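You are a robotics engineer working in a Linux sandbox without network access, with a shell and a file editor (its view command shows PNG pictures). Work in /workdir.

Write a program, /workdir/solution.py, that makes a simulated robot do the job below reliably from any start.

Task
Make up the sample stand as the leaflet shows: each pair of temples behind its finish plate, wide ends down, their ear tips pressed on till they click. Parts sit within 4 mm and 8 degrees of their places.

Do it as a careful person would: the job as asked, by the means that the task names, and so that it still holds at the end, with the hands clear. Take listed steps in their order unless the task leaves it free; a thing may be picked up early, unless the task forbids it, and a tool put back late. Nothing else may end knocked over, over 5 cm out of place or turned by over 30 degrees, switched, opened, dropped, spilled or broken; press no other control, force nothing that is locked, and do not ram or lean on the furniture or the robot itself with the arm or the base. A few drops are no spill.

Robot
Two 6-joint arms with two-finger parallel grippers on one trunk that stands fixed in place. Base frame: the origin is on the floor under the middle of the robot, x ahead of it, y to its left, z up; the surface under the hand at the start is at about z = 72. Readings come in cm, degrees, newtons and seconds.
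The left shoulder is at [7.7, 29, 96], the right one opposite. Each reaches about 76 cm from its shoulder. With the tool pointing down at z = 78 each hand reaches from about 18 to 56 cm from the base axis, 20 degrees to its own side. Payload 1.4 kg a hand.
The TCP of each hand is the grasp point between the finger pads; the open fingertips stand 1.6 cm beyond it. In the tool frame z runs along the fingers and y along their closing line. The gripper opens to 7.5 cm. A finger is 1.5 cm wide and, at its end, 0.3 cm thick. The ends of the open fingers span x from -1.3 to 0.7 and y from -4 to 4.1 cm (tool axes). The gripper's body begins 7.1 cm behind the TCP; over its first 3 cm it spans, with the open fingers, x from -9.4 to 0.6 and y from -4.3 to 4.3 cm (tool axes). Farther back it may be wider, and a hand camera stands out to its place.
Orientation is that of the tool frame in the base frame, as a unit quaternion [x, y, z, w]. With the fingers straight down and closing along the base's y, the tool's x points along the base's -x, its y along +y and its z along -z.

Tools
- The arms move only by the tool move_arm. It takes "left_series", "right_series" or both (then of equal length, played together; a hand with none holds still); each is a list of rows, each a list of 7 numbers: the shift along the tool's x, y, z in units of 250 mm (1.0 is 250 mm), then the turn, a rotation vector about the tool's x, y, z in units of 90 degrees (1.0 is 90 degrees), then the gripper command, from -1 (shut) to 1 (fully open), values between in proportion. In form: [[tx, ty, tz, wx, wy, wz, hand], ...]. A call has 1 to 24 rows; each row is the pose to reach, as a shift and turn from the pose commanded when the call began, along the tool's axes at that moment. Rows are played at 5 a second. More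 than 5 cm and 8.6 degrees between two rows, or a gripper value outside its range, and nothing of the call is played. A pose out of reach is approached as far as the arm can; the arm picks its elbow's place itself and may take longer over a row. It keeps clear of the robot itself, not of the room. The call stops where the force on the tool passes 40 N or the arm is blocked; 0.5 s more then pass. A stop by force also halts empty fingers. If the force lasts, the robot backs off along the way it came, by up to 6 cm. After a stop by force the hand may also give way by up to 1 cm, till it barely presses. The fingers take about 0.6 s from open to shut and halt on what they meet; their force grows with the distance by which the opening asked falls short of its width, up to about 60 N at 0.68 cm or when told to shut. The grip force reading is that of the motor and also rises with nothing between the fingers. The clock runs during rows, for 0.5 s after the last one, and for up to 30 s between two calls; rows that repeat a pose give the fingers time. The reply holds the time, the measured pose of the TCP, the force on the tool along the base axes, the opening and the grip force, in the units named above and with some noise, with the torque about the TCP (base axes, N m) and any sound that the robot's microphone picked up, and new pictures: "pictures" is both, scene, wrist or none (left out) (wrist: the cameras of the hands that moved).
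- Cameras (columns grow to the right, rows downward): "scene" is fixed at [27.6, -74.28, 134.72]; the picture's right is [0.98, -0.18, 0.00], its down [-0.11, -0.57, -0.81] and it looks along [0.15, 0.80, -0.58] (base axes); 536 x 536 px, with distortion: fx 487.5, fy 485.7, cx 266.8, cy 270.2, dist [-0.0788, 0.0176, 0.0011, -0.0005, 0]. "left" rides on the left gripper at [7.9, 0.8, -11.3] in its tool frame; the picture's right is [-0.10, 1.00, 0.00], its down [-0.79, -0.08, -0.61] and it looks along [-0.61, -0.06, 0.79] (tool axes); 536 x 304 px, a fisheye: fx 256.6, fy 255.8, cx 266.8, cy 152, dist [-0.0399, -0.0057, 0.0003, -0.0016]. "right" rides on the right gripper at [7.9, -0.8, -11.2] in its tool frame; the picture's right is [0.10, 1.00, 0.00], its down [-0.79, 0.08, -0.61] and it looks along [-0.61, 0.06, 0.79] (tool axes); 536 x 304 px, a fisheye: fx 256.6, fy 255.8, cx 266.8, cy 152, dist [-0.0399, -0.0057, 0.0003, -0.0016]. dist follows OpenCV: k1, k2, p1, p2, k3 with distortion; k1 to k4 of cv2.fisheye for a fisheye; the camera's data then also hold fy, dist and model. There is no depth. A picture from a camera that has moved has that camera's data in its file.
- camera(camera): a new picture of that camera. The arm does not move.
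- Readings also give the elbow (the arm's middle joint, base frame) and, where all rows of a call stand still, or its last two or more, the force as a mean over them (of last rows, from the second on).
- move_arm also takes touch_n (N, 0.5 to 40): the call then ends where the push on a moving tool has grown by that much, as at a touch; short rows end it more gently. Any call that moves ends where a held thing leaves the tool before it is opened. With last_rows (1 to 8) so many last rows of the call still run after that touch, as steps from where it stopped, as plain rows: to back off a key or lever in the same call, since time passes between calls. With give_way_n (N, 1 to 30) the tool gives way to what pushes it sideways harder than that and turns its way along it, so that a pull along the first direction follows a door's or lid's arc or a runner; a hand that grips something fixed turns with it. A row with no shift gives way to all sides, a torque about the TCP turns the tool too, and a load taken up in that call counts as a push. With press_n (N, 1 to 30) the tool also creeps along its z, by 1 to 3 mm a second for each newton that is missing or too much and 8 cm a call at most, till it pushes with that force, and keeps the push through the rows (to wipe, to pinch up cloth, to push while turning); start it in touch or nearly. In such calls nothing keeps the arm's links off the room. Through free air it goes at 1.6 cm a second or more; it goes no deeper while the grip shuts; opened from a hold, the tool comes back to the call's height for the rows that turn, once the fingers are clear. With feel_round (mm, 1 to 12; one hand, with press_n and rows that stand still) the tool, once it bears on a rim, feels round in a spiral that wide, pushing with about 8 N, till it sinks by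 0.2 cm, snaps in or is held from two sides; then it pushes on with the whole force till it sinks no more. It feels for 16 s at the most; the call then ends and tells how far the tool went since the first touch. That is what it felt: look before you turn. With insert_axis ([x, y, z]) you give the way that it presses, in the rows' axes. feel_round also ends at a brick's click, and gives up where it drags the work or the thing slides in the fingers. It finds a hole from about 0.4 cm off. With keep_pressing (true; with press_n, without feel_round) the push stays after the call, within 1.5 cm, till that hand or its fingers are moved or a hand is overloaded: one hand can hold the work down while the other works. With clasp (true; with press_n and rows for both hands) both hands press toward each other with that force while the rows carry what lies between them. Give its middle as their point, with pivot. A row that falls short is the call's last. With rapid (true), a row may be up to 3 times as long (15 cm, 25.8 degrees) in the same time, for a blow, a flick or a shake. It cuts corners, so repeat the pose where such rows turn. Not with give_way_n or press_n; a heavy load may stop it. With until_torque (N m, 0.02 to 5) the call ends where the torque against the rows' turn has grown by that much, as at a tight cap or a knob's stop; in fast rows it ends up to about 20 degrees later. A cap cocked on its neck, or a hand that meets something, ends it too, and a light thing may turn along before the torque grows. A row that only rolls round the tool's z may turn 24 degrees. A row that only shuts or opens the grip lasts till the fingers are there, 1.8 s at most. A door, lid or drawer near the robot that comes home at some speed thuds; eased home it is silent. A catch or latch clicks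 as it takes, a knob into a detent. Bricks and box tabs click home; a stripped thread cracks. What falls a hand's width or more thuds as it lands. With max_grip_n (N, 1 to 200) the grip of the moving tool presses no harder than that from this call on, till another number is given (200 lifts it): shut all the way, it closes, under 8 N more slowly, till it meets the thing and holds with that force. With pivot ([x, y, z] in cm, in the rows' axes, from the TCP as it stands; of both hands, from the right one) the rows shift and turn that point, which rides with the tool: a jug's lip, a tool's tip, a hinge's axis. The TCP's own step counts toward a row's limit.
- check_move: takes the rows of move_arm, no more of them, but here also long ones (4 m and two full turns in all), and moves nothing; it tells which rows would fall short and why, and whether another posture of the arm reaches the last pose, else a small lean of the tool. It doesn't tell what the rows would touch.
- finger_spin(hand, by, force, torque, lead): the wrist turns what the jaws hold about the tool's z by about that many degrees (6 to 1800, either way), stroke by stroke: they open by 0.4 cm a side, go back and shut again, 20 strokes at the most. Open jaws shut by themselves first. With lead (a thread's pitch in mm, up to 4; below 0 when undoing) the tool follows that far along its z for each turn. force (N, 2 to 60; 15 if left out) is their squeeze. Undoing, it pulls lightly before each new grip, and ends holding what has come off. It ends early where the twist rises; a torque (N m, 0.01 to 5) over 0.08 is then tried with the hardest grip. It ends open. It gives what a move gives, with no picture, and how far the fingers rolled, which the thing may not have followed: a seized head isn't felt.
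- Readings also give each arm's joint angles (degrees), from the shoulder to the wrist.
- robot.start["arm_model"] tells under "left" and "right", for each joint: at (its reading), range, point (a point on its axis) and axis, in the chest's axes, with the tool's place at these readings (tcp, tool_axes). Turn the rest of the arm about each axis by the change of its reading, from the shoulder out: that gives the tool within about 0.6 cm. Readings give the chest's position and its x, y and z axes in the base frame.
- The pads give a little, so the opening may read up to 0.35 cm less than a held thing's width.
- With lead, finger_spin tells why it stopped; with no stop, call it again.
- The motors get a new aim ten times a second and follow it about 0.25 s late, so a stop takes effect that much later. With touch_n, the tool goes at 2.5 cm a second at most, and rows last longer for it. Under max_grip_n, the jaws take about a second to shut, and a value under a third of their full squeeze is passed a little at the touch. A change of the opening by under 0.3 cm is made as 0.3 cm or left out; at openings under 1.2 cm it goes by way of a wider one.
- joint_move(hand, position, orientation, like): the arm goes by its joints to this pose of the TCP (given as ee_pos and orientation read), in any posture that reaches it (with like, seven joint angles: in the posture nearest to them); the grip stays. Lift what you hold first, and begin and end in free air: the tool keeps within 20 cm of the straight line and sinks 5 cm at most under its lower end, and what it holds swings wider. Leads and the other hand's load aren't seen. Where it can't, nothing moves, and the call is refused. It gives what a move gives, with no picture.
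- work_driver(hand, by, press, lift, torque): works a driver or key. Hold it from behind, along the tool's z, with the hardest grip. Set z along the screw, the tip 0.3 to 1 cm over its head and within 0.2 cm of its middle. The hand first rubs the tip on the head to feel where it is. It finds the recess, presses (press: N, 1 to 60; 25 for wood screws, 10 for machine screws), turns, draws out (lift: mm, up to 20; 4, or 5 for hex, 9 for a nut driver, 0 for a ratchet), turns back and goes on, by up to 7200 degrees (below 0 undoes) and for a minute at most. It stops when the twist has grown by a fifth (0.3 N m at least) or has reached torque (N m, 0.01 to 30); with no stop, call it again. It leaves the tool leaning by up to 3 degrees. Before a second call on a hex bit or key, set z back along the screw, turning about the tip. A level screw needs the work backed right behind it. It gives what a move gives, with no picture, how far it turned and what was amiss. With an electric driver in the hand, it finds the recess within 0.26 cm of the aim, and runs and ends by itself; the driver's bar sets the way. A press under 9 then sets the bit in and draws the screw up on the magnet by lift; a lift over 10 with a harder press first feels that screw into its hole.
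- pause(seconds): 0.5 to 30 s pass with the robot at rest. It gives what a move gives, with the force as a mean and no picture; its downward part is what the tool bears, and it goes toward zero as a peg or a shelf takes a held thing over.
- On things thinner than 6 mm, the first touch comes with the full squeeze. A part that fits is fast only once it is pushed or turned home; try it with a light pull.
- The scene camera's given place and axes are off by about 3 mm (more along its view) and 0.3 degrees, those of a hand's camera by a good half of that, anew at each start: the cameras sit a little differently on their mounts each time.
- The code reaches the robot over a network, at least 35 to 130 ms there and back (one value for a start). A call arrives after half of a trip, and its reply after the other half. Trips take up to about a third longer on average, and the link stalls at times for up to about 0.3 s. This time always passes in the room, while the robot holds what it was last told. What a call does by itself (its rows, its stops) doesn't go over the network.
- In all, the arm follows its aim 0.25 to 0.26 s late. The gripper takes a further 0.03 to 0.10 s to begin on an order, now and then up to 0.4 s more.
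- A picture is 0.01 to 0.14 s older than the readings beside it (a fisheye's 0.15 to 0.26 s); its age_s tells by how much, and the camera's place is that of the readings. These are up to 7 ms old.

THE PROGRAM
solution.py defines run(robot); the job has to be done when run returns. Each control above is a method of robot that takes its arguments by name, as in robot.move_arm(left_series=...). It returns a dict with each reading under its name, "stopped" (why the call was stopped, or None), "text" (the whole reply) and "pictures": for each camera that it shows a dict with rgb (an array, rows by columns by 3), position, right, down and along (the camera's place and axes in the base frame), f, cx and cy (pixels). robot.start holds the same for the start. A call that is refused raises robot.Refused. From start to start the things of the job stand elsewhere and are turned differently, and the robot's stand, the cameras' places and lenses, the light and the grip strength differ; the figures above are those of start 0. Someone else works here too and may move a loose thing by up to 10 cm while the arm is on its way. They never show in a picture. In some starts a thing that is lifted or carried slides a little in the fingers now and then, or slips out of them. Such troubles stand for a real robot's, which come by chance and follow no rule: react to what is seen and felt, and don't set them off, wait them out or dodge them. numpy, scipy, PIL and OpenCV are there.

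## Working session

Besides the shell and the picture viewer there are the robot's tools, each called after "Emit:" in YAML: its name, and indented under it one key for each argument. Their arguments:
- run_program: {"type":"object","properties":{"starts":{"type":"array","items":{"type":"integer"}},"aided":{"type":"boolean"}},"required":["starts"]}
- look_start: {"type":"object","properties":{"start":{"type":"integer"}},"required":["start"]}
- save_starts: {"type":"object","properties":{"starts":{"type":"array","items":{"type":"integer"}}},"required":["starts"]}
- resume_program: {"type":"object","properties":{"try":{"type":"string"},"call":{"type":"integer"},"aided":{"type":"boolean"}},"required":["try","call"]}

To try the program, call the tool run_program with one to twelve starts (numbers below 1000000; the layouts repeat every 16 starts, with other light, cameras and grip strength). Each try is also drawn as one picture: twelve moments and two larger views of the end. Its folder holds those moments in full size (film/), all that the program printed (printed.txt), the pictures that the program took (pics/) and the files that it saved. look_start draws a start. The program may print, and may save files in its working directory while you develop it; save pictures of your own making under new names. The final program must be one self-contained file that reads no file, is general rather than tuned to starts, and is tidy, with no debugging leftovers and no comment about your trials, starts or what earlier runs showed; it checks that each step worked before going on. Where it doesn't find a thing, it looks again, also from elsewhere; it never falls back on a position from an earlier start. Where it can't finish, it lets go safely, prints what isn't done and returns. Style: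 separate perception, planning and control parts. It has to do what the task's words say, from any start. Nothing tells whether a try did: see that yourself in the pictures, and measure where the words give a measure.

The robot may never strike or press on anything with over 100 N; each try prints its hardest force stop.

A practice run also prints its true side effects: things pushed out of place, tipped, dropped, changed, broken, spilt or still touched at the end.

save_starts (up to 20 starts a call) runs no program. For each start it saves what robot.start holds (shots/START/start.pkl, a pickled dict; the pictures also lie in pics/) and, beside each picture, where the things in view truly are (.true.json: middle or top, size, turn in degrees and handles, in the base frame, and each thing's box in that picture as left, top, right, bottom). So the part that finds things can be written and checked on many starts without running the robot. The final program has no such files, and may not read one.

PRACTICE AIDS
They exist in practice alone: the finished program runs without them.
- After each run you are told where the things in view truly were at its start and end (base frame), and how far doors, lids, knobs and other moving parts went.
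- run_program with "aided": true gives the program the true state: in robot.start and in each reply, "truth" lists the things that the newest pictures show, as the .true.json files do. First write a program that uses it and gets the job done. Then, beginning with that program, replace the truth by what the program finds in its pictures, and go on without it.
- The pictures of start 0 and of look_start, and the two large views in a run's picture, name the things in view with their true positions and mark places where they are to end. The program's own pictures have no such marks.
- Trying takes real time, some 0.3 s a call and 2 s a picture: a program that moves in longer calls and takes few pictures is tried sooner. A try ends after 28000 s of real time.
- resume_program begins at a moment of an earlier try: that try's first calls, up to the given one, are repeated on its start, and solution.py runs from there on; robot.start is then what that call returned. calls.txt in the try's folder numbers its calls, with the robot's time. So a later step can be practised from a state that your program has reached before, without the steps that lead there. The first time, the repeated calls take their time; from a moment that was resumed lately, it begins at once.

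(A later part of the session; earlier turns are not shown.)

```bash
cd /workdir && cat src/22_belief.py src/40_control.py
```

```text
# ======================================================================================
# Perception: where things are, and how sure that is
# ======================================================================================

def twists_at(place):
    """For a shift along and a turn about each axis of a pose: the shift of the base origin and the turn (radians)."""
    axes = place[:3, :3].T
    spins = np.radians(axes)
    return np.block([[axes, np.zeros((3, 3))], [np.cross(place[:3, 3], spins), spins]])


class Frame:
    """A pose relative to a parent, with six numbers in the belief for its error."""

    def __init__(self, belief, local, parent=None, shape=None, colour=None):
        self.local, self.parent, self.shape, self.colour = local, parent, shape, colour
        self.index = slice(6 * len(belief.frames), 6 * len(belief.frames) + 6)
        belief.frames.append(self)
        belief.covariance = np.pad(belief.covariance, (0, 6))

    @property
    def world(self):
        return self.local if self.parent is None else self.parent.world @ self.local

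    def correct(self, error):
        self.local = self.local @ pose(error[:3], turn(error[3:]))

    def twists(self):
        return twists_at(self.world)

    def lineage(self):
        return [self] + (self.parent.lineage() if self.parent else [])


class ToolFrame(Frame):
    """A hand's true pose: its reading, corrected by an offset at each joint."""

    def __init__(self, belief, side, base):
        super().__init__(belief, np.eye(4), base)
        self.side, self.offsets, self.joints, self.opening = side, np.zeros(6), np.zeros(6), 7.5

    def correct(self, error):
        self.offsets = self.offsets + error
        self.local = forward(self.side, self.joints + self.offsets)

    def twists(self):
        _, points, axes = chain(self.side, self.joints + self.offsets)
        spins = np.radians(axes)
        return np.hstack([np.cross(apply(self.parent.world, points), spins), spins])


class Support:
    """How well a picture bears out a frame's edges, from 0 to 1."""

    def __init__(self, view, votes):
        self.count, self.mean = len(votes), votes.mean()
        groups = [votes[view["lengthwise"] == way] for way in (True, False)]
        self.weakest = min([group.mean() for group in groups if len(group) >= 20], default=self.mean)
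        self.pinned = all(group.sum() > max(10, 0.35 * len(group)) for group in groups)  # by its sides and by its ends


def backing(support):
    """How many edges bear out a fit."""
    return sum(each.mean * each.count for each in support.values())


class Belief:
    """All frames and the covariance of their errors, improved by fitting edges in pictures."""

    def __init__(self):
        self.frames = []
        self.covariance = np.zeros((0, 0))
        self.random = np.random.default_rng(0)

    def doubt(self, frame, spread):
        self.covariance[frame.index, frame.index] += np.diag(np.square(spread))

    def doubt_about(self, frame, place, spread):
        """Allows for shifts along and turns about the axes of another pose."""
        model = np.linalg.solve(twists_at(frame.world).T, twists_at(place).T) * spread
        self.covariance[frame.index, frame.index] += model @ model.T

    def keep_doubt(self, frame, reference, spread):
        """Lets a frame's place against another one be no surer than this."""
        model = np.linalg.solve(frame.twists().T, self.relative_twists(frame, reference).T)
        self.doubt(frame, np.sqrt(np.maximum(np.square(spread) - np.diag(model @ self.covariance @ model.T), 0)))

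    def forget(self, frame, spread):
        self.covariance[frame.index, :] = self.covariance[:, frame.index] = 0
        self.doubt(frame, spread)

    def correct(self, error):
        for frame in self.frames:
            frame.correct(error[frame.index])

    def snapshot(self):
        return self.covariance.copy(), [dict(vars(frame)) for frame in self.frames]

    def restore(self, snapshot):
        self.covariance = snapshot[0].copy()
        for frame, state in zip(self.frames, snapshot[1]):
            vars(frame).update(state)

    def relative_twists(self, frame, reference):
        """How every error moves a frame against another one."""
        twists = np.zeros((len(self.covariance), 6))
        for sign, start in ((1, frame), (-1, reference)):
            for link in start.lineage() if start else []:
                twists[link.index] += sign * link.twists()
        return twists

    def sensitivity(self, frame, reference, points, directions):
        """How every error moves points of a frame along directions, against the reference."""
        return np.hstack([directions, np.cross(points, directions)]) @ self.relative_twists(frame, reference).T

    def observe(self, model, gaps, noise):
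        """Takes in plain measurements: model @ error = gaps."""
        shared = self.covariance @ model.T
        gain = shared @ np.linalg.inv(model @ shared + np.diag(np.broadcast_to(noise, len(gaps)) ** 2))
        self.covariance -= gain @ shared.T
        self.correct(gain @ gaps)

    def reparent(self, frame, parent):
        """Keeps a frame where it is, but has it ride on another one from now on."""
        change = np.eye(len(self.covariance))
        change[frame.index] = np.linalg.solve(frame.twists().T, self.relative_twists(frame, parent).T)
        self.covariance = change @ self.covariance @ change.T
        frame.local, frame.parent = inverse(parent.world) @ frame.world, parent

    def visible_edges(self, picture, camera, frame, screens):
        """A frame's edges in view: their pixels, normals, half widths, kinds and sensitivities."""
        eye, world = camera.world, frame.world
        edges = frame.shape.edges(apply(inverse(world), eye[:3, 3]))
        points = apply(world, edges["point"])
        shown = picture.inside(picture.project(apply(inverse(eye), points)), 5)
        for owner, place, solids, margin in screens:
            if shown.any() and not (owner is frame and isinstance(frame.shape, Rod)):
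                local = apply(inverse(place), np.vstack([eye[:3, 3], points[shown]]))
                near = -0.02 if owner in (frame, frame.parent) else margin
                shown[shown] = ~np.any([solid.hides(local[0], local[1:], near) for solid in solids], 0)
        edges, points = edges[shown], points[shown]
        nudged = picture.project(apply(inverse(eye), points + 0.01 * np.vstack([np.zeros(3), np.eye(3)])[:, None]))
        pixels, slopes = nudged[0], np.moveaxis(nudged[1:] - nudged[0], 0, 2) / 0.01
        along, outward = (np.einsum("nij,nj->ni", slopes, edges[key] @ world[:3, :3].T) for key in ("along", "outward"))
        normals = unit(along[:, ::-1] * (1, -1))
        across = (normals * outward).sum(1)
        normals *= np.where(across < 0, -1, 1)[:, None]
        half = edges["half"] * np.where(edges["kind"] == END, np.linalg.norm(along, axis=1), np.abs(across))
        model = self.sensitivity(frame, camera, points, np.einsum("ni,nij->nj", normals, slopes))
        density = np.clip(np.linalg.norm(along, axis=1) * 0.3 / 4, 0.02, 1)
        noise = np.where(edges["kind"] >= END, 0.45, 0.9 / np.sqrt(density))
        return dict(pixels=pixels, normals=normals, half=half, kind=edges["kind"], model=model, noise=noise,
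                    lengthwise=np.abs(edges["along"][:, 0]) > 0.7)

    def match(self, picture, camera, frames, screens, widest):
        """One round of edge search. Gives the error found, what it takes off the covariance, and the support."""
        views = [(frame, self.visible_edges(picture, camera, frame, screens)) for frame in frames]
        views = [(frame, view) for frame, view in views if len(view["kind"]) >= 4 or DASH in view["kind"]]
        if not views:
            return 0 * self.covariance[0], 0, {}
        values, vectors = np.linalg.eigh(self.covariance)
        root = vectors * np.sqrt(np.maximum(values, 0))
        found = []
        for frame, view in views:
            reach = np.clip(2 + 3.5 * np.linalg.norm(view["model"] @ root, axis=1), 2.5, widest)
            search = dash_candidates if isinstance(frame.shape, Dashes) else edge_candidates
            found.append(search(picture, view["pixels"], view["normals"], view["half"], view["kind"], frame.colour, reach))
        model, noise = (np.concatenate([view[key] for _, view in views]) for key in ("model", "noise"))
        shifts, worth = (np.vstack(column) for column in zip(*found))
        model = model @ root
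        values, vectors = np.linalg.eigh(model.T @ model)
        basis = vectors[:, values > min(0.02, values[-1] / 2)][:, -24:]
        model, root = model @ basis, root @ basis
        z, weight, support = best_shift(model, shifts, worth, noise, self.random)
        identity = np.eye(len(z))
        gained = root @ (identity - np.linalg.inv(identity + (model.T * weight) @ model)) @ root.T
        parts = np.split(support, np.cumsum([len(view["kind"]) for _, view in views])[:-1])
        return root @ z, gained, {frame: Support(view, part) for (frame, view), part in zip(views, parts)}
# ======================================================================================
# Control
# ======================================================================================

# Friction makes a moving joint trail its aim, and weight makes it sag. A joint stays put under a
# short pulse of its aim up to a threshold (first row: downward in angle), and follows a share of the rest.
LAG = np.array([0.38, 0.2, 0.39, 0.68, 0.75, 0.63])
LAG_PER_LEVER = np.array([0, 0.027, 0.015, 0.02, 0, 0])
SAG = np.array([0, 0.05, 0.05, 0, 0, 0])
PULSE_THRESHOLD = np.array([[1.45, 1.8, 1.85, 1.9, 0.75, 1.25], [1.45, 1.35, 1.3, 1.4, 0.9, 1.3]])  # in lags
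PULSE_SHARE = np.array([0.27, 0.65, 0.8, 0.65, 0.27, 0.37])
SMALLEST_STEP = np.array([0.1, 0.3, 0.15, 0.15, 0.05, 0.08])
LARGEST_PULSE = np.array([0.4, 0.9, 0.8, 0.8, 0.45, 0.5])
STEP_SCATTER = np.array([0.13, 0.22, 0.14, 0.14, 0.05, 0.09])
STIFFNESS = np.radians([80, 80, 80, 10, 10, 10])  # N m for each degree


class Arm:
    """Moves one arm in joint angles, making up for its friction."""

    def __init__(self, robot, world, side):
        self.robot, self.world, self.side = robot, world, side
        self.tool = world.tools[side]
        self.threshold = PULSE_THRESHOLD.copy()
        self.opening = 7.5
        self.sounds = []
        self.take_in(robot.start)
        self.aim = self.tool.joints

    @property
    def joints(self):
        return self.tool.joints

    def take_in(self, reply):
        side = self.side
        self.sounds.append(str(reply.get("heard", "")))
        read = pose(reply[side + "_ee_pos"], Rotation.from_quat(reply[side + "_orientation"]).as_matrix())
        joints = np.delete(reply[side + "_joint angles"], 2)
        tool = forward(side, joints)
        gap = np.r_[read[:3, 3] - tool[:3, 3], turn_of(read @ inverse(tool))]
        weights = np.array([60] * 3 + [12] * 3)
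        model = np.vstack([weights[:, None] * jacobian(side, joints, tool[:3, 3]), 20 * np.eye(6)])
        self.world.read_joints(side, joints + np.linalg.lstsq(model, np.r_[weights * gap, np.zeros(6)], rcond=None)[0])
        self.tool.opening = max(reply[side + "_grip_width"], 0)

    def lag(self, joints):
        """How far each joint trails its aim; friction grows with the weight that a joint bears."""
        levers = np.degrees(jacobian(self.side, joints, forward(self.side, joints)[:3, 3])[2])
        return LAG + LAG_PER_LEVER * np.abs(levers)

    def anchor(self):
        """Commands the pose that the arm has, so that its aim is known."""
        self.aim = np.clip(self.joints, JOINT_RANGE[:, 0] + 1, JOINT_RANGE[:, 1] - 1)
        place = forward(self.side, self.aim)
        self.take_in(self.robot.joint_move(hand=self.side, position=place[:3, 3].tolist(),
                                           orientation=Rotation.from_matrix(place[:3, :3]).as_quat().tolist()))

    def play(self, aims, retreat=True):
        """Sends rows of joint aims, putting in more where they lie too far apart. Retreats where it falls short."""
        rows, last, start = [], self.aim, self.joints
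        for aim in np.clip(aims, JOINT_RANGE[:, 0] - (0, 0, 5, 0, 0, 0), JOINT_RANGE[:, 1]):
            move = inverse(forward(self.side, last)) @ forward(self.side, aim)
            count = int(max(np.linalg.norm(move[:3, 3]) / 4.7, np.linalg.norm(turn_of(move)) / 8.2)) + 1
            rows += list(np.linspace(last, aim, count + 1)[1:])
            last = aim
        batches = np.array_split(rows, int(np.ceil(len(rows) / 24)))
        for batch in batches:
            back = inverse(forward(self.side, self.aim))
            moves = [back @ forward(self.side, aim) for aim in batch]
            series = [np.r_[move[:3, 3] / 25, turn_of(move) / 90, self.opening / 3.75 - 1].tolist() for move in moves]
            reply = self.robot.move_arm(**{self.side + "_series": series})
            self.take_in(reply)
            self.aim = batch[-1]
            if reply["stopped"] or "out of reach" in reply["text"]:
                self.aim = self.joints
                if retreat and not reply["stopped"]:
                    reached = np.abs(np.array(rows) - self.joints).max(1).argmin()
                    self.play([start, *rows[:reached]][::-1][:8], retreat=False)
                raise Trouble(reply["stopped"] or f"the {self.side} arm fell short")
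        if np.abs(np.array(rows)[:, 0] - start[0]).max() < LAG[0] / 2:
            self.tool.correct(np.r_[start[0] - self.joints[0], np.zeros(5)])  # the first motor only moved within its backlash

    def follow(self, legs, speed=3.8):
        """Moves along legs of joint way points, speed cm a row at most, and comes to rest at the end of each."""
        path = [self.joints]
        for leg in legs:
            path += list(paced(self.side, np.array([path[-1], *leg]), speed))
        aims, resting, way = [], path[0].copy(), np.zeros(6)
        for joints in path[1:]:
            lag = self.lag(joints)
            moved = np.abs(joints - resting) > 0.2 * lag
            way = np.where(moved, np.sign(joints - resting), way)
            resting = np.where(moved, joints, resting)
            aims.append(joints + way * lag - SAG)
        self.play(aims + [aims[-1]] * 2 + [path[-1] - SAG])

    def step(self, change):
        """A small move: held aims for the joints that go far, pulses for the others."""
        start, way, lag = self.joints, np.sign(change), self.lag(self.joints)
        far = np.abs(change) > LARGEST_PULSE
        index = (way > 0).astype(int), np.arange(6)
        held = change + way * lag
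        pulse = way * lag * self.threshold[index] + change / PULSE_SHARE
        rows = [0 * change, np.where(far, held, pulse)] + [np.where(far, held, change)] * (3 if far.any() else 0) + [change]
        self.play(start - SAG + rows)
        missed = way * (change - (self.joints - start))
        self.threshold[index] += np.where(far, 0, np.clip(0.4 * missed / PULSE_SHARE, -0.2, 0.2) / lag)
        self.threshold = np.clip(self.threshold, 0.7 * PULSE_THRESHOLD, 1.35 * PULSE_THRESHOLD)

    def home_in(self, goal, scale, tries=6):
        """Steps until scale @ (goal - joints) is under 1 in size. Gives that size."""
        for attempt in range(tries + 1):
            gap = scale @ (goal - self.joints)
            if np.linalg.norm(gap) < 1 or attempt == tries:
                break
            change = best_step(scale, gap)
            if not change.any():
                break
            self.step(change)
        return np.linalg.norm(gap)

    def rest(self, rows=2):
        self.play([self.joints - SAG] * rows)

    def set_opening(self, opening, rows=3):
        self.opening = opening
        self.rest(rows if opening else 6)

    def bearing(self, joints, point, loads):
        """Aims with which the arm, at joint angles, bears on a point with loads: force (N), then torque (N m)."""
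        levers = jacobian(self.side, joints + self.tool.offsets, apply(inverse(self.tool.parent.world), point))
        levers[:3] = np.degrees(levers[:3]) / 100
        wind_ups, lag = np.asarray(loads) @ levers / STIFFNESS, self.lag(joints)
        return joints - SAG + wind_ups + np.clip(2 * wind_ups, -lag, lag)

    def press(self, point, loads):
        """Pushes at a point with one load after another."""
        with contextlib.suppress(Trouble):  # a long wind-up ends the call as a blocked arm
            self.play(self.bearing(self.joints, point, loads))
        self.rest()


def paced(side, points, speed):
    """Rows of joint angles through way points. They start and stop gently, so that the arm does not swing."""
    places = [forward(side, q) for q in points]
    moves = [inverse(a) @ b for a, b in zip(places, places[1:])]
    lengths = [max(np.linalg.norm(move[:3, 3]), np.linalg.norm(turn_of(move)) / 1.9, np.abs(change).max() / 2.5) + 1e-6
               for move, change in zip(moves, np.diff(points, axis=0))]
    along = np.r_[0, np.cumsum(lengths)]
    pace = np.convolve(np.ones(int(np.ceil(along[-1] / speed))), (0.7, 1, 1, 0.7))
    stations = np.cumsum(pace) / pace.sum() * along[-1]
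    return np.column_stack([np.interp(stations, along, angles) for angles in points.T])


def best_step(scale, gap):
    """The joint step that is expected to leave the least of a scaled gap; few joints scatter less."""
    best, least = np.zeros(6), gap @ gap
    for chosen in itertools.product((False, True), repeat=6):
        chosen = np.array(chosen)
        columns = scale[:, chosen]
        change = np.zeros(6)
        change[chosen] = np.linalg.solve(columns.T @ columns + 0.05 * np.eye(chosen.sum()), columns.T @ gap)
        change = np.sign(change) * np.maximum(np.abs(change), SMALLEST_STEP)
        scatter = chosen * (0.6 * STEP_SCATTER + 0.1 * np.minimum(np.abs(change), 1))
        cost = ((gap - scale @ change) ** 2).sum() + ((scale * scatter) ** 2).sum()
        if cost < least:
            best, least = change, cost
    return best
```

```bash
cd /workdir && cat dev/dbg.py && cat dev/mode_full.py && cat sh.sh && cat fin.py
```

```text
import pickle,time,os,traceback
np.set_printoptions(precision=2,suppress=True,linewidth=200)
REPLAY=globals().get('REPLAY')
import builtins
DEV=None
def print(*a,**k):
    if a and str(a[0]).startswith(('Giving','Not done')): builtins.print(*a)
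    builtins.print(*a,file=DEV,flush=True)
def read_log(path):
    out=[]
    with open(path,'rb') as f:
        while True:
            try: out.append(pickle.load(f))
            except EOFError: return out
class Rec:
    def __init__(s,robot):
        s.f=open(REPLAY[0],'rb') if REPLAY else None;s.out=open('log.pkl','wb')
        s._r=robot;s.start=pickle.load(s.f)['r'] if s.f else robot.start;s.Refused=robot.Refused;s.n=0;s.last=s.start;s.clock=0
        pickle.dump(dict(r=s.start,call='start',kw={}),s.out)
    def __getattr__(s,name):
        def f(**kw):
            s.n+=1
            if s.f and s.n<=REPLAY[1]:
                e=pickle.load(s.f)
                while e['call']=='event': e=pickle.load(s.f)
                assert e['call']==name,(s.n,name,e['call']);r=e['r']
                if name=='move_arm':
                    k=list(kw)[0]
                    if k not in e['kw'] or np.shape(kw[k])!=np.shape(e['kw'][k]) or np.abs(np.array(kw[k])-e['kw'][k]).max()>.02: print('REPLAY DIFFERS',s.n)
                if s.n==REPLAY[1]: print('LIVE')
            else: r=getattr(s._r,name)(**kw)
            pickle.dump(dict(call=name,kw=kw,r=r),s.out);s.out.flush();s.last=r;s.clock=r.get('clock',s.clock)
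            if r.get('heard'): print('   heard',r['heard'],'call',s.n)
            return r
        return f
def overlay(W,pic,frames,z=2):
    im=cv2.resize(pic.rgb,None,fx=z,fy=z,interpolation=cv2.INTER_CUBIC);cam=W.cameras[pic.name];scr=W.screens(pic.name)
    for f in frames:
        v=W.belief.visible_edges(pic,cam,f,scr)
        if not len(v['kind']): continue
        sh,w=edge_candidates(pic,v['pixels'],v['normals'],v['half'],v['kind'],f.colour,np.full(len(v['kind']),2.5));s=(w*np.exp(-.5*(sh/.8)**2)).max(1)
        for p,w,k in zip(v['pixels'],s,v['kind']): cv2.circle(im,tuple(((p+.5)*z*16-8).astype(int)),26 if k==END else 11,(0,255,0) if w>.2 else (255,0,255),-1,cv2.LINE_AA,4)
    return im[::-1,::-1] if pic.fisheye else im
def true_of(r,part,W):
    if not isinstance(part,Part): return ''
    c=apply(part.world,[0,0,part.kind.length/2]);T=[t for t in r.get('truth',[]) if part.colour in t['name'] and part.kind.name in t['name']]
    if not T: return ''
    S=[t for t in r['truth'] if t['name']=='sample stand']
    if S: c=c+np.array(S[0]['centre'])-W.stand.world[:3,3]-1.9*Z
    t=min(T,key=lambda t:np.linalg.norm(c-t['centre']))
    return 'T-e %s tilt %s(%.0f) z %s'%((10*(np.array(t['centre'])-c)@W.stand.world[:3,:3]).round(1),t['tilt'],np.degrees(np.arccos(min(1,part.world[2,2]))),t['foot_top_z'][0])
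REC=None
def wrap(cls,name,before=None,after=None):
    old=getattr(cls,name) if cls else globals()[name]
    def new(*a,**k):
        if before: before(*a,**k)
        r=old(*a,**k)
        if after: after(r,*a,**k)
        return r
    setattr(cls,name,new) if cls else globals().__setitem__(name,new)
def say(*a): print('[%d %.0fs]'%(REC.n,REC.clock),*a)
_track=World.track;_fit=World.fit
def fit(W,pic,frames,*a,**k):
    W.last=(list(frames),_fit(W,pic,frames,*a,**k));return W.last[1]
def track(W,pic,subjects=(),widths=(22,5)):
    T0=W.tools[pic.name].world
    try: return _track(W,pic,subjects,widths)
    finally:
        fr,sup=W.last;s=subjects[0] if subjects else None
        print('  %d %s'%(REC.n,pic.name[0]),' '.join('%s %d,%d/%d'%(f.name[:3],100*sup[f].mean,100*sup[f].weakest,sup[f].count) for f in W.fixtures if f in sup),'| mv',(10*(W.tools[pic.name].world-T0)[:3,3]).round(1),
              ' '.join('%d/%d'%(100*sup[f].mean,sup[f].count) if f in sup else '-' for f in subjects[:3]),true_of(REC.last,s,W) if s else '')
        cv2.imwrite('o%04d.jpg'%REC.n,overlay(W,pic,fr)[...,::-1],[cv2.IMWRITE_JPEG_QUALITY,88])
World.fit=fit;World.track=track
wrap(None,'locate',after=lambda r,W,pic,f:say('locate',pic.name,f,r,np.r_[f.world[:2,3],heading(f.world)] if r else ''))
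wrap(None,'colour_agreement',after=lambda r,W,pic,f:None)
wrap(Job,'inspect',after=lambda r,J,f:say('inspected',f,np.r_[f.world[:2,3],heading(f.world)],' '.join(p.colour for p in J.world.contents(f))))
wrap(Hand,'pick',lambda h,p,g:say('PICK',p,g),lambda r,h,p,g:say('picked w %.2f'%h.tool.opening,'off',p.local[:3,3]-inverse(g.tool)[:3,3],turn_of(p.local@g.tool)))
wrap(Fitting,'run',lambda f:say('PLACE',f.part,f.seat.fixture,f.seat.local[:3,3],f.seat.colour),lambda r,f:say('placed',turn_of((f.seat.frame if f.temple else f.part).local),'cpu %.0f'%time.process_time()))
wrap(Fitting,'hover',after=lambda r,f,o:print('   hover',o,'foot',f.foot))
wrap(Fitting,'dip',after=lambda r,f:print('   dip',r,'foot',f.foot))
wrap(Fitting,'push_home',after=lambda r,f:print('   home foot',f.foot))
wrap(Hand,'watch_from',after=lambda r,h,*s:r or say('NO VANTAGE',h.side))
wrap(Arm,'press',lambda a,p,F:say('press',np.abs(np.array(F)).max(0)))
def truth_tip(W,temple):
    T=REC.last.get('truth',[]);S=[t for t in T if t['name']=='sample stand']
    if not S: return ''
    R=about(2,S[0]['yaw']);out=[]
    for t in T:
        p=(np.array(t['centre'])-S[0]['centre'])@R-temple.seat.local[:3,3]*(1,1,0)
        if abs(p[0])<1.2 and abs(p[1])<2: out.append('%s %s/%s'%(t['name'].split()[-1],(10*p[:2]).round(1),t['tilt'])+'y%d'%((t['yaw']-S[0]['yaw']+90)%180-90))
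    return ' '.join(out)
wrap(Job,'look_over',after=lambda r,J,s:say('LEAN',J.world.part_in(s),np.array([10*sway(J.world.part_in(tip_seat(J.world.part_in(s))))]),truth_tip(J.world,J.world.part_in(s))))
CUR=[]
def _b(h,t,g): CUR[:]=[t];say('STRAIGHTEN',t,g.side,g.yaw,g.pitch,'roll %.0f'%np.degrees(np.arcsin(g.tool[2,1])))
def _a(r,h,t,g): CUR.clear();say('left',turn_of(t.parent.local),truth_tip(h.world,t.parent))
wrap(Hand,'straighten',_b,_a)
wrap(Arm,'set_opening',after=lambda r,a,o,*k:CUR and say('   jaws %.2f'%o,'w',REC.last[a.side+'_grip_width'],'off %.2f'%apply(inverse(a.tool.world),apply(upright_place(CUR[0]),(0,0,4.5)))[1],truth_tip(a.world,CUR[0].parent)))
DEPTH=[0]
def event(cls,name):
    old=getattr(cls,name) if cls else globals()[name]
    def enc(x):
        if isinstance(x,Frame): return ('F',x.index.start//6)
        if isinstance(x,Seat): return ('S',x.kind.name,x.frame.index.start//6,x.local[:3,3],x.depth,x.colour)
        if isinstance(x,Picture): return ('P',x.name)
        if isinstance(x,dict): return ('P',)
        if isinstance(x,World): return ('W',)
        if isinstance(x,Belief): return ('B',)
        if isinstance(x,(tuple,list)): return ('L',[enc(y) for y in x])
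        return ('V',x)
    def new(*a,**k):
        if not DEPTH[0] and WORLD:
            W=WORLD[0];pickle.dump(dict(call='event',cls=cls and cls.__name__,name=name,a=[enc(x) for x in a],k=k,n=REC.n,known=[f.known for f in W.fixtures],
                arms={h:(t.joints,t.opening) for h,t in W.tools.items()}),REC.out)
        DEPTH[0]+=1
        try: return old(*a,**k)
        finally: DEPTH[0]-=1
    setattr(cls,name,new) if cls else globals().__setitem__(name,new)
WORLD=[]
wrap(Job,'__init__',after=lambda r,J,robot:WORLD.append(J.world))
for n in ('receive','track','fit','calibrate_mount','loosen','take_into','settle_into','rest_on','stand_in','expect_changes_at','refind','forget_places'): event(World,n)
for n in ('doubt','doubt_about','reparent','forget'): event(Belief,n)
for n in ('locate','name_colours'): event(None,n)
wrap(Hand,'slide_stand',lambda h,g,p:say('SLIDE STAND',h.side,g.span,g.tool[:3,3],len(p),np.r_[p[0][:2,3],heading(p[0])],np.r_[p[-1][:2,3],heading(p[-1])]))
#MODE
_run=run
def run(robot):
    global REC,DEV
    DEV=open('dev.txt','w');REC=Rec(robot)
    try: _run(REC)
    except Exception: traceback.print_exc(file=__import__('sys').stdout);raise
    finally: say('END cpu %.0f'%time.process_time())
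ATTEMPTS=8
wrap(Hand,'check_grip',lambda h:h.grips(h.grasp) or say('DROP',h.load,h.tool.opening,[t for t in REC.last.get('truth',[]) if t['tilt']>10]))
wrap(Fitting,'hover',after=lambda r,f,o:print('   q',f.arm.joints.round()))
COUNT=[0];FORCE=[];JOB=[]
def _init(r,J,robot):
    JOB.append(J);S=[t['centre'][:2] for t in robot.start.get('truth',[]) if t['name']=='sample stand']
    if S and tuple(S[0]) in ((47.5,1.9),(43.9,-3.6)): FORCE.extend((6,12,19))
wrap(Job,'__init__',after=_init)
def _force(f):
    COUNT[0]+=1
    if COUNT[0] in FORCE: say('FORCED RESET');JOB[0].recover(4);raise Trouble('forced')
wrap(Fitting,'call_watcher',_force)
#!/bin/bash
# sh.sh RUN PATTERN AFTER [BEFORE]: compact dev.txt
grep -m1 -B${4:-0} -A$3 "$2" runs/$1*/dev.txt | cut -c1-220 | sed -E 's/ (sta|tem|ear|pla) [0-9]+,[0-9]+\/[0-9]+//g; s/\| mv \[[^]]*\]//'
"""final truth offsets in stand frame: python fin.py RUN"""
import glob,sys,pickle,numpy as np
np.set_printoptions(precision=1,suppress=True,linewidth=200)
COL=dict(gold=-10.8,nickel=-3.6,copper=3.6,black=10.8,brown=-10.8,blue=-3.6,green=3.6,red=10.8)
for d in sorted(glob.glob('runs/%s*'%sys.argv[1])):
    last={};S=None
    with open(d+'/log.pkl','rb') as f:
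        while True:
            try: e=pickle.load(f)
            except Exception: break
            T=e.get('r',{}).get('truth') if isinstance(e.get('r'),dict) else None
            if not T: continue
            s=[t for t in T if t['name']=='sample stand']
            if s: S=s[0]
            if not S: continue
            a=np.radians(S['yaw']);R=np.array([[np.cos(a),-np.sin(a),0],[np.sin(a),np.cos(a),0],[0,0,1]])
            for t in T:
                c=t['name'].split()[0]
                if c not in COL: continue
                p=(np.array(t['centre'])-S['centre'])@R
                if abs(p[0]-COL[c])<2.6 and abs(p[1])<4 and p[2]<11:
                    x=COL[c]+(0 if 'plate' in t['name'] else 1.6*np.sign(p[0]-COL[c]))
                    last[t['name'].split()[-1],round(x,1)]=(10*(p-(x,-2.6 if 'plate' in t['name'] else 2.6,dict(plate=1.7,temple=5.3,tip=10.5)[t['name'].split()[-1]])),t['tilt'])
    print(d)
    for k in('temple','tip','plate'):
        print('  %6s'%k,' '.join('%3.0f,%2.0f,%1.0f/%d'%(*v[0],v[1]) for kk,v in sorted(last.items()) if kk[0]==k))
```

```bash
cd /workdir && cat src/30_planning.py
```

```text
# ======================================================================================
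# Planning
# ======================================================================================

ARM_MARGIN = 5
ABOVE_ALL = 87.5
GRASP_DEPTHS = {TEMPLE: (2.6, 4.2, 5.2), TIP: (2.2,), PLATE: (1.15,)}
FINGER_CORNER = np.array([0.6, 0, 1.6])
BRIDGE = 3.0
STOPOVER_COST = 4
WORTH_A_MOVE = 5
RESTING_SWAY = 0.21
ELBOW_BENDS = np.array([75, 44])  # a straighter arm makes small moves less well, and then runs out of reach
TRUNK = Solid(corners((-20, -46, 0), (16.5, 46, 85.3)))
CHEST = Solid(corners((-20, -28, 85), (8, 28, 150)))
PARK = {side: np.array([-45, 18, 83, 78, 90, 0.0]) for side in SIDES}


def link_spheres(world, side, joints):
    """The links from the elbow to the wrist, as centres and radii."""
    tool = world.tools[side]
    points = apply(tool.parent.world, chain(side, joints + tool.offsets)[1])
    centres = np.vstack([np.linspace(points[2], points[3], 7), points[4]])
    return np.column_stack([centres, np.full(len(centres), 4.2)])


class Room:
    """The obstacles for one arm; with alone, the other arm is taken to be out of the way."""

    def __init__(self, world, side, without=(), alone=False):
        self.world, self.side = world, side
        self.floor = ABOVE_ALL if world.missing else TABLE
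        things = [(frame.shape, frame.world) for frame in world.things
                  if frame not in without and frame.parent is not world.tools[side]]
        self.points = np.vstack([np.column_stack([apply(place, shape.spheres[:, :3]), shape.spheres[:, 3]])
                                 for shape, place in things] + [np.zeros((0, 4))])
        self.solids = [(solid, inverse(place)) for shape, place in things for solid in shape.solids]
        if not alone:
            other = world.tools[OTHER[side]]
            hand = apply(other.world, np.vstack([solid.filling for solid in gripper_solids(other.opening)]))
            spheres = np.vstack([link_spheres(world, other.side, other.joints), np.pad(hand, ((0, 0), (0, 1)))])
            self.points = np.vstack([self.points, spheres + (0, 0, 0, ARM_MARGIN)])
            self.solids += [(solid, inverse(other.world)) for solid in gripper_solids(other.opening)]

    def hand_clearance(self, place, opening, limit=2.5):
        """The gap between the gripper and anything else, up to a limit."""
        local = apply(inverse(place), self.points[:, :3])
        gap = limit
        for solid in gripper_solids(opening):
            reach = gap + self.points[:, 3:]
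            near = ((local > solid.points.min(0) - reach) & (local < solid.points.max(0) + reach)).all(1)
            body = apply(place, solid.filling)
            gap = min(gap, body[:, 2].min() - self.floor, TRUNK.distance(body).min(),
                      np.min(solid.distance(local[near]) - self.points[near, 3], initial=limit))
        return gap

    def load_clearance(self, shape, place):
        points = apply(place, shape.spheres[:, :3])
        gaps = [solid.distance(apply(back, points)) for solid, back in self.solids] + [points[:, 2] - self.floor]
        return (np.min(gaps, 0) - shape.spheres[:, 3]).min()

    def clearance(self, joints, opening, load=None):
        place = self.world.tool_at(self.side, joints)
        links = link_spheres(self.world, self.side, joints)
        gaps = cdist(links[:, :3], self.points[:, :3]) - links[:, 3:] - self.points[:, 3]
        gap = min(self.hand_clearance(place, opening), np.min(gaps, initial=np.inf),
                  (links[:, 2] - links[:, 3]).min() - self.floor, CHEST.distance(links[-1, :3]) - links[-1, 3])
        if load:
            gap = min(gap, self.load_clearance(load.shape, place @ load.local))
        return gap


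class Grasp:
    """How a hand holds a part: the tool's pose in the part's frame, and the opening on the way to it.

    The depth is how far the fingers' ends lie below the part's top.
    """

    def __init__(self, kind, side, yaw, pitch, depth, roll=0):
        self.side, self.yaw, self.pitch, self.depth = side, yaw, pitch, depth
        by_edges = yaw % 180 == 90
        rotation = about(2, yaw) @ about(0, roll) @ about(1, -pitch) @ POINTING_DOWN
        self.tool = pose(-rotation @ PAD, rotation)
        finger_end = apply(self.tool, [FINGER_CORNER, (-0.55, 0, 1.6), (-1.5, 0, 0.7)])[:, 2].min()
        self.tool = raised(self.tool, kind.length - depth - finger_end)
        self.span = kind.width if by_edges else kind.thickness
        if kind is TEMPLE and by_edges:
            self.span = 2 * np.interp(kind.length - depth, *kind.shape.sections.T[:2])
        self.opening = self.span + (0.8 if kind is PLATE and by_edges else 1.3)
        sight = apply(inverse(self.tool), -0.5 * Z) - CAMERA_MOUNT[side][:3, 3]
        out_of_view = max(9 - np.degrees(np.arctan2(-sight[0], sight[2])), 0)
        self.cost = (((pitch - 15) / 40) ** 2 + 0.15 * (GRASP_DEPTHS[kind][-1] - depth) + 0.4 * out_of_view
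                     + 0.8 * (kind is not PLATE and not by_edges))

    def __str__(self):
        return f"{self.side} hand, yaw {self.yaw}, pitch {self.pitch}, depth {self.depth}"


@functools.cache
def grasps_of(kind):
    return [Grasp(kind, *choice) for choice in itertools.product(SIDES, (0, 90, 180, 270), range(-40, 76, 4), GRASP_DEPTHS[kind])]


def stance_cost(room, place, grasp, strictness=1):
    """How awkward it is to come down to this pose of the tool and work there; inf if it can't be done."""
    rise = max(grasp.depth + 1.2, 4)
    joints = [room.world.joints_to(room.side, raised(place, height)) for height in (0, rise)]
    spare = min(joint_room(q) for q in joints)
    if spare < 3.5 * strictness:
        return np.inf
    gap = 2.5
    for height, opening in itertools.product(np.linspace(0, rise, 4), (grasp.opening, grasp.span)):
        gap = room.hand_clearance(raised(place, height), opening, gap)
        if gap <= 0.15 * strictness:
            return np.inf
    straightness = np.maximum(ELBOW_BENDS - min(q[2] for q in joints), 0) / (28, 8)
    return 6 / spare + 0.6 / gap + straightness @ straightness


class Transfers:
    """What it costs to take one part from seat to seat, with each grasp of its kind."""

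    def __init__(self, world, part):
        self.world, self.part, self.grasps = world, part, grasps_of(part.kind)
        self.rooms = {side: Room(world, side, [part], alone=True) for side in SIDES}
        self.stance = functools.cache(self.stance)

    def stance(self, seat, turned, grasp):
        place = self.part.world if seat is self.part.seat else seat.world
        return stance_cost(self.rooms[grasp.side], place @ self.part.kind.facings[turned] @ grasp.tool, grasp)

    def between(self, origin, seat):
        """Grasps that work at both seats, each with its cost."""
        options = [(grasp.cost + self.stance(origin, 0, grasp)
                    + min(self.stance(seat, turned, grasp) for turned in range(len(self.part.kind.facings))), grasp)
                   for grasp in self.grasps if self.stance(origin, 0, grasp) < np.inf]
        return [option for option in options if option[0] < np.inf]

    def stopovers(self, seat):
        """Free seats in which the part could be gripped anew, each with the cost of going on to the seat."""
        return [(other, STOPOVER_COST + min(cost for cost, _ in options)) for other in self.world.free_seats(seat.kind)
                if other is not seat for options in [self.between(other, seat)] if options]


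def picks_for(world, seat):
    """Ways to fetch a part for a seat, best first: cost, part and grasp."""
    tables = [Transfers(world, part) for part in world.parts
              if part.kind is seat.kind and part.seat and part.colour == seat.colour != part.seat.colour]
    picks = [(cost, table.part, grasp) for table in tables for cost, grasp in table.between(table.part.seat, seat)]
    if min((pick[0] for pick in picks), default=np.inf) > STOPOVER_COST + 4:
        picks += [(cost + onward, table.part, grasp) for table in tables for other, onward in table.stopovers(seat)
                  for cost, grasp in table.between(table.part.seat, other)]
    return sorted(picks, key=lambda pick: pick[0])


def resting_place(tip):
    """Where to bring an ear tip that leans too far: just past upright, so that its temple rests on the slot's other rim."""
    return upright_place(tip) @ pose(-np.sign(sway(tip)) * RESTING_SWAY * Y)


def cages_for(world, tip):
    """Ways to close the fingers before and behind an ear tip without gripping or twisting it, each with its cost."""
    rooms = {side: Room(world, side, tip.stack, alone=True) for side in SIDES}
    head, options = TIP.shape.points[TIP.shape.points[:, 2] > 4], []
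    for side, yaw, skew, roll, pitch in itertools.product(SIDES, (0, 180), (0, -4, 4), range(-21, 22, 7), range(-36, 67, 6)):
        cage = Grasp(TIP, side, yaw + skew, pitch, 1.6, roll)
        across = apply(inverse(cage.tool), head)[:, 1]
        cage.tool = cage.tool @ pose((across.min() + across.max()) / 2 * Y)
        cage.span, cage.opening = np.ptp(across) + 0.12, np.ptp(across) + 2.4
        cost = cage.cost + (skew / 5) ** 2 + (roll / 12) ** 2
        options.append((cost + stance_cost(rooms[side], resting_place(tip) @ cage.tool, cage), cage))
    return [option for option in options if option[0] < np.inf]


def destination(world, part, grasp, seat):
    """Where and facing which way to put a held part: in its seat, else where it can be gripped anew; or None.

    With no seat given, any free one will do, best in the rack.
    """
    room = Room(world, grasp.side, alone=True)

    def best(options):
        ways = [(onward + stance_cost(room, other.world @ facing @ inverse(part.local), grasp, 0.5), other, facing)
                for other, onward in options for facing in part.kind.facings]
        return min((way for way in ways if way[0] < np.inf), key=lambda way: way[0], default=None)

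    if seat:
        way = best([(seat, 0)]) or best(Transfers(world, part).stopovers(seat))
    else:
        way = best([(other, STOPOVER_COST * (other.fixture is world.stand)) for other in world.free_seats(part.kind)])
    return way and way[1:]


def spot_on_table(room, part):
    """Joint angles at which a held part stands on a free spot of the table, or None."""
    for x, y, yaw in itertools.product(range(36, 66, 4), range(-36, 37, 4), range(0, 360, 30)):
        joints = room.world.joints_to(room.side, pose((x, y, TABLE + 0.5), about(2, yaw)) @ inverse(part.local))
        if joint_room(joints) > 5 and room.clearance(joints, 3) > 1 and room.clearance(joints, 3, part) > 0:
            return joints
    return None


def stand_survey(world, rotation, spots):
    """For the stand turned one way and set on each spot: its gap to other things, and how awkward it is to work at."""
    ring = np.array([(1, 1), (-1, 1), (-1, -1), (1, -1)]) * STAND_SIZE / 2
    outline = spots[..., None, :] + np.vstack(np.linspace(ring, np.roll(ring, 1, 0), 20)) @ rotation[:, :2].T + Z / 2
    gaps = [fixture.shape.solids[0].distance(apply(inverse(fixture.world), outline)).min(-1)
            for fixture in world.fixtures if fixture.found and fixture is not world.stand]
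    slots = spots[..., None, :] + np.array([seat.local[:3, 3] for seat in world.seats if seat.colour]) @ rotation.T
    reach = np.min([np.linalg.norm((slots - shoulder(side))[..., :2], axis=-1) for side in SIDES], 0).max(-1)
    askew = np.degrees(np.arccos(np.clip(rotation[0, 1], -1, 1)))
    return np.min(gaps, 0), (np.maximum(reach - 52, 0) / 3) ** 2 + (np.maximum(39 - slots[..., 0].min(-1), 0) / 2) ** 2 + (askew / 15) ** 2


def stand_path(world):
    """Poses through which to slide the empty stand to where it is handiest, each with what is gained there."""
    start, shifts = world.stand.world, np.arange(-16, 17)
    spots = start[:3, 3] + np.stack(np.meshgrid(shifts, shifts, [0], indexing="ij"), -1)[:, :, 0]
    rotations = [start[:3, :3] @ about(2, angle) for angle in range(-200, 201, 5)]
    gap, awkward = np.stack([stand_survey(world, rotation, spots) for rotation in rotations], 1)
    origin = tuple(np.array(gap.shape) // 2)
    toll = np.where(gap < min(gap[origin], 1.4), np.inf, np.maximum(3.5 - gap, 0) ** 2)
    steps = np.linalg.norm(np.indices((3, 3, 3)) - 1, axis=0)
    effort = np.full(gap.shape, np.inf)
    effort[origin] = 0
    for _ in range(60):
        effort = np.minimum(effort, grey_erosion(effort, structure=-steps, mode="nearest") + toll)
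    cells = [np.unravel_index(np.argmin(awkward + 0.6 * toll + 0.03 * effort), gap.shape)]
    effort = np.pad(effort, 1, constant_values=np.inf)
    while cells[-1] != origin:
        around = effort[tuple(slice(index, index + 3) for index in cells[-1])] + np.where(steps, steps, np.inf)
        cells.append(tuple(np.add(cells[-1], np.unravel_index(np.argmin(around), around.shape)) - 1))
    return [(pose(spots[x, y], rotations[angle]), awkward[origin] - awkward[angle, x, y]) for angle, x, y in cells[::-1]]


class StandGrip:
    """How a hand holds the empty stand: across its upper tier, or by the bridge between its middle plate slots."""

    def __init__(self, side, yaw, pitch, x):
        by_bridge = yaw == 90
        rotation = about(2, yaw) @ about(1, -pitch) @ POINTING_DOWN
        corner = (x, -ROW, LOWER_TIER - 0.3) if by_bridge else (x, ROW, LOWER_TIER)
        self.side, self.tool = side, pose(corner - rotation @ FINGER_CORNER, rotation)
        self.span = BRIDGE if by_bridge else 2 * ROW
        self.cost = 12 + abs(pitch - 42) / 3 if by_bridge else pitch / 6 + abs(x)


def stand_move(world):
    """The grip with which to slide the stand, and the poses on its way; None if little can be gained."""
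    path, gains = zip(*stand_path(world))
    ways = [*itertools.product((0, 180), (0, 12, 24), (0, -4, 4)), *((90, pitch, 0) for pitch in (30, 36, 42, 48))]
    options = []
    for side in SIDES if gains[-1] > WORTH_A_MOVE else ():
        room = Room(world, side, [world.stand], alone=True)
        for grip in (StandGrip(side, *way) for way in ways):
            least = 25
            for count, (place, gain) in enumerate(zip(path, gains), 1):
                least = min(least, *(joint_room(world.joints_to(side, raised(place @ grip.tool, height))) for height in (0, 4)))
                if least < 8 or room.hand_clearance(place @ grip.tool, 7.5) < 1:
                    break
                if gain > WORTH_A_MOVE:
                    options.append((3 * count + least - grip.cost, grip, path[:count]))
    return max(options, key=lambda option: option[0])[1:] if options else None


def line_to(world, side, start, end, spacing=1.0):
    """Joint angles along a straight move of the tool, or None if it leaves the arm's reach."""
    shift, spin = end[:3, 3] - start[:3, 3], turn_of(end @ inverse(start))
    count = int(np.ceil(max(np.linalg.norm(shift) / spacing, np.linalg.norm(spin) / 5, 1)))
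    path = [world.joints_to(side, pose(start[:3, 3] + share * shift, turn(share * spin) @ start[:3, :3]))
            for share in np.arange(1, count + 1) / count]
    return path if min(joint_room(q) for q in path) > 0.5 else None


def route(room, start, goal, opening, load=None):
    """Legs of joint way points from start to goal that keep clear of everything, or None."""
    world, side = room.world, room.side
    ends = [(world.tool_at(side, q)[:3, 3], room.clearance(q, opening, load)) for q in (start, goal)]

    def wanted(joints):
        point = world.tool_at(side, joints)[:3, 3]
        return min(2.2, *(gap - 0.15 + 0.22 * max(np.linalg.norm(point - end) - 1.5, 0) for end, gap in ends))

    def free(a, b):
        shares = np.linspace(0, 1, 2 + int(np.abs(b - a).max() / 1.5))[1:]
        steps = [a + share * (b - a) for share in shares]
        return all(room.clearance(q, opening, load) >= wanted(q) for q in steps[::6] + steps)

    def rises(joints, gap):
        """Ways up from an end, which draw back toward the shoulder where the arm has to."""
        ways = [[joints]]
        for _ in range(14):
            for retreat, lean in itertools.product((0, 0.5, 1.2), (0, 3)):
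                place = raised(world.tool_at(side, ways[-1][-1]), 1.5)
                inward = unit((shoulder(side) - place[:3, 3]) * (1, 1, 0))
                step = world.joints_to(side, pose(place[:3, 3] + retreat * inward, turn(lean * np.cross(Z, inward)) @ place[:3, :3]))
                if joint_room(step) > min(4, joint_room(joints)) and room.clearance(step, opening, load) > min(gap - 0.3, 1.5):
                    ways.append(ways[-1] + [step])
                    break
        return ways[::-2]

    if free(start, goal):
        return [[goal]]
    pairs = sorted(itertools.product(rises(start, ends[0][1]), rises(goal, ends[1][1])), key=lambda pair: len(pair[0] + pair[1]))
    for up, down in pairs:
        if free(up[-1], down[-1]):
            return [leg for leg in (up[1:], down[-1:], down[-2::-1]) if leg]
    random = np.random.default_rng(0)
    for _ in range(150):
        up, down = pairs[random.integers(len(pairs))]
        middle = (up[-1] + down[-1]) / 2 + random.normal((0, -12, 0, 0, 0, 0), 14)
        if joint_room(middle) > 2 and free(up[-1], middle) and free(middle, down[-1]):
            return [leg for leg in (up[1:], [middle], down[-1:], down[-2::-1]) if leg]
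    return None


def viewpoint(room, target, distance, swing=0):
    """Joint angles from which the hand's camera has the target in the clear part of its picture, or None."""
    offset = target - shoulder(room.side)
    for pitch in range(0, 75, 3):
        rotation = about(2, np.degrees(np.arctan2(offset[1], offset[0])) + swing) @ about(1, -pitch) @ POINTING_DOWN
        eye = target - distance * rotation @ about(1, -24) @ Z
        joints = room.world.joints_to(room.side, pose(eye - rotation @ CAMERA_MOUNT[room.side][:3, 3], rotation))
        if joint_room(joints) > 5 and room.clearance(joints, 7.5) > 2.4:
            return joints
    return None


def vantage(room, points, subjects, rival, row, shunned):
    """Joint angles from which the hand's camera sees points clear of all but the subjects, or None.

    The view should cross the one from the rival eye, so that the two together tell depth, meet the
    row's direction at a slant, so that thin parts show well, and keep away from the shunned eyes.
    """
    world, target = room.world, points.mean(0)
    options = []
    for azimuth, elevation, distance in itertools.product(range(-180, 180, 6), (18, 28, 38, 50), (21, 26, 32, 39)):
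        rotation = about(2, azimuth) @ about(1, elevation - 62) @ POINTING_DOWN
        sight = rotation @ about(1, -28) @ Z
        eye = target - distance * sight
        joints = world.joints_to(room.side, pose(eye - rotation @ CAMERA_MOUNT[room.side][:3, 3], rotation))
        if joint_room(joints) > 5 and joints[1] > -32 and 38 < joints[2] < 132:
            level = unit(sight * (1, 1, 0))
            crossing = abs(np.cross(level, unit((target - rival) * (1, 1, 0)))[2])
            travel = np.abs(joints - world.tools[room.side].joints).max()
            cost = distance / 25 / np.clip(crossing, 0.01, 0.75) + 5 * (abs(level @ row) - 0.72) ** 2 + elevation / 150 + travel / 250
            cost += sum(np.exp(-(np.linalg.norm(unit(target - other) - sight) / 0.2) ** 2) for other in shunned)
            options.append((cost, eye, joints))
    screens = [(inverse(place), solids, owner) for owner, place, solids, _ in world.screens(room.side)
               if owner not in subjects and owner is not world.tools[room.side]]

    def hidden(eye):
        beyond = points + 8 * unit(points - eye)
        return sum(np.any([solid.hides(apply(back, eye), apply(back, beyond if slim else points), 0.25 * slim)
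                           for solid in solids], 0)
                   for back, solids, owner in screens for slim in [isinstance(owner.shape, Rod)]).astype(bool).mean()

    best, least = None, np.inf
    for cost, eye, joints in sorted(options, key=lambda option: option[0]):
        if cost >= least:
            break
        if room.clearance(joints, 7.5) > 2.4:
            cost += 4 * hidden(eye)
            if cost < least:
                best, least = joints, cost
    return best
```

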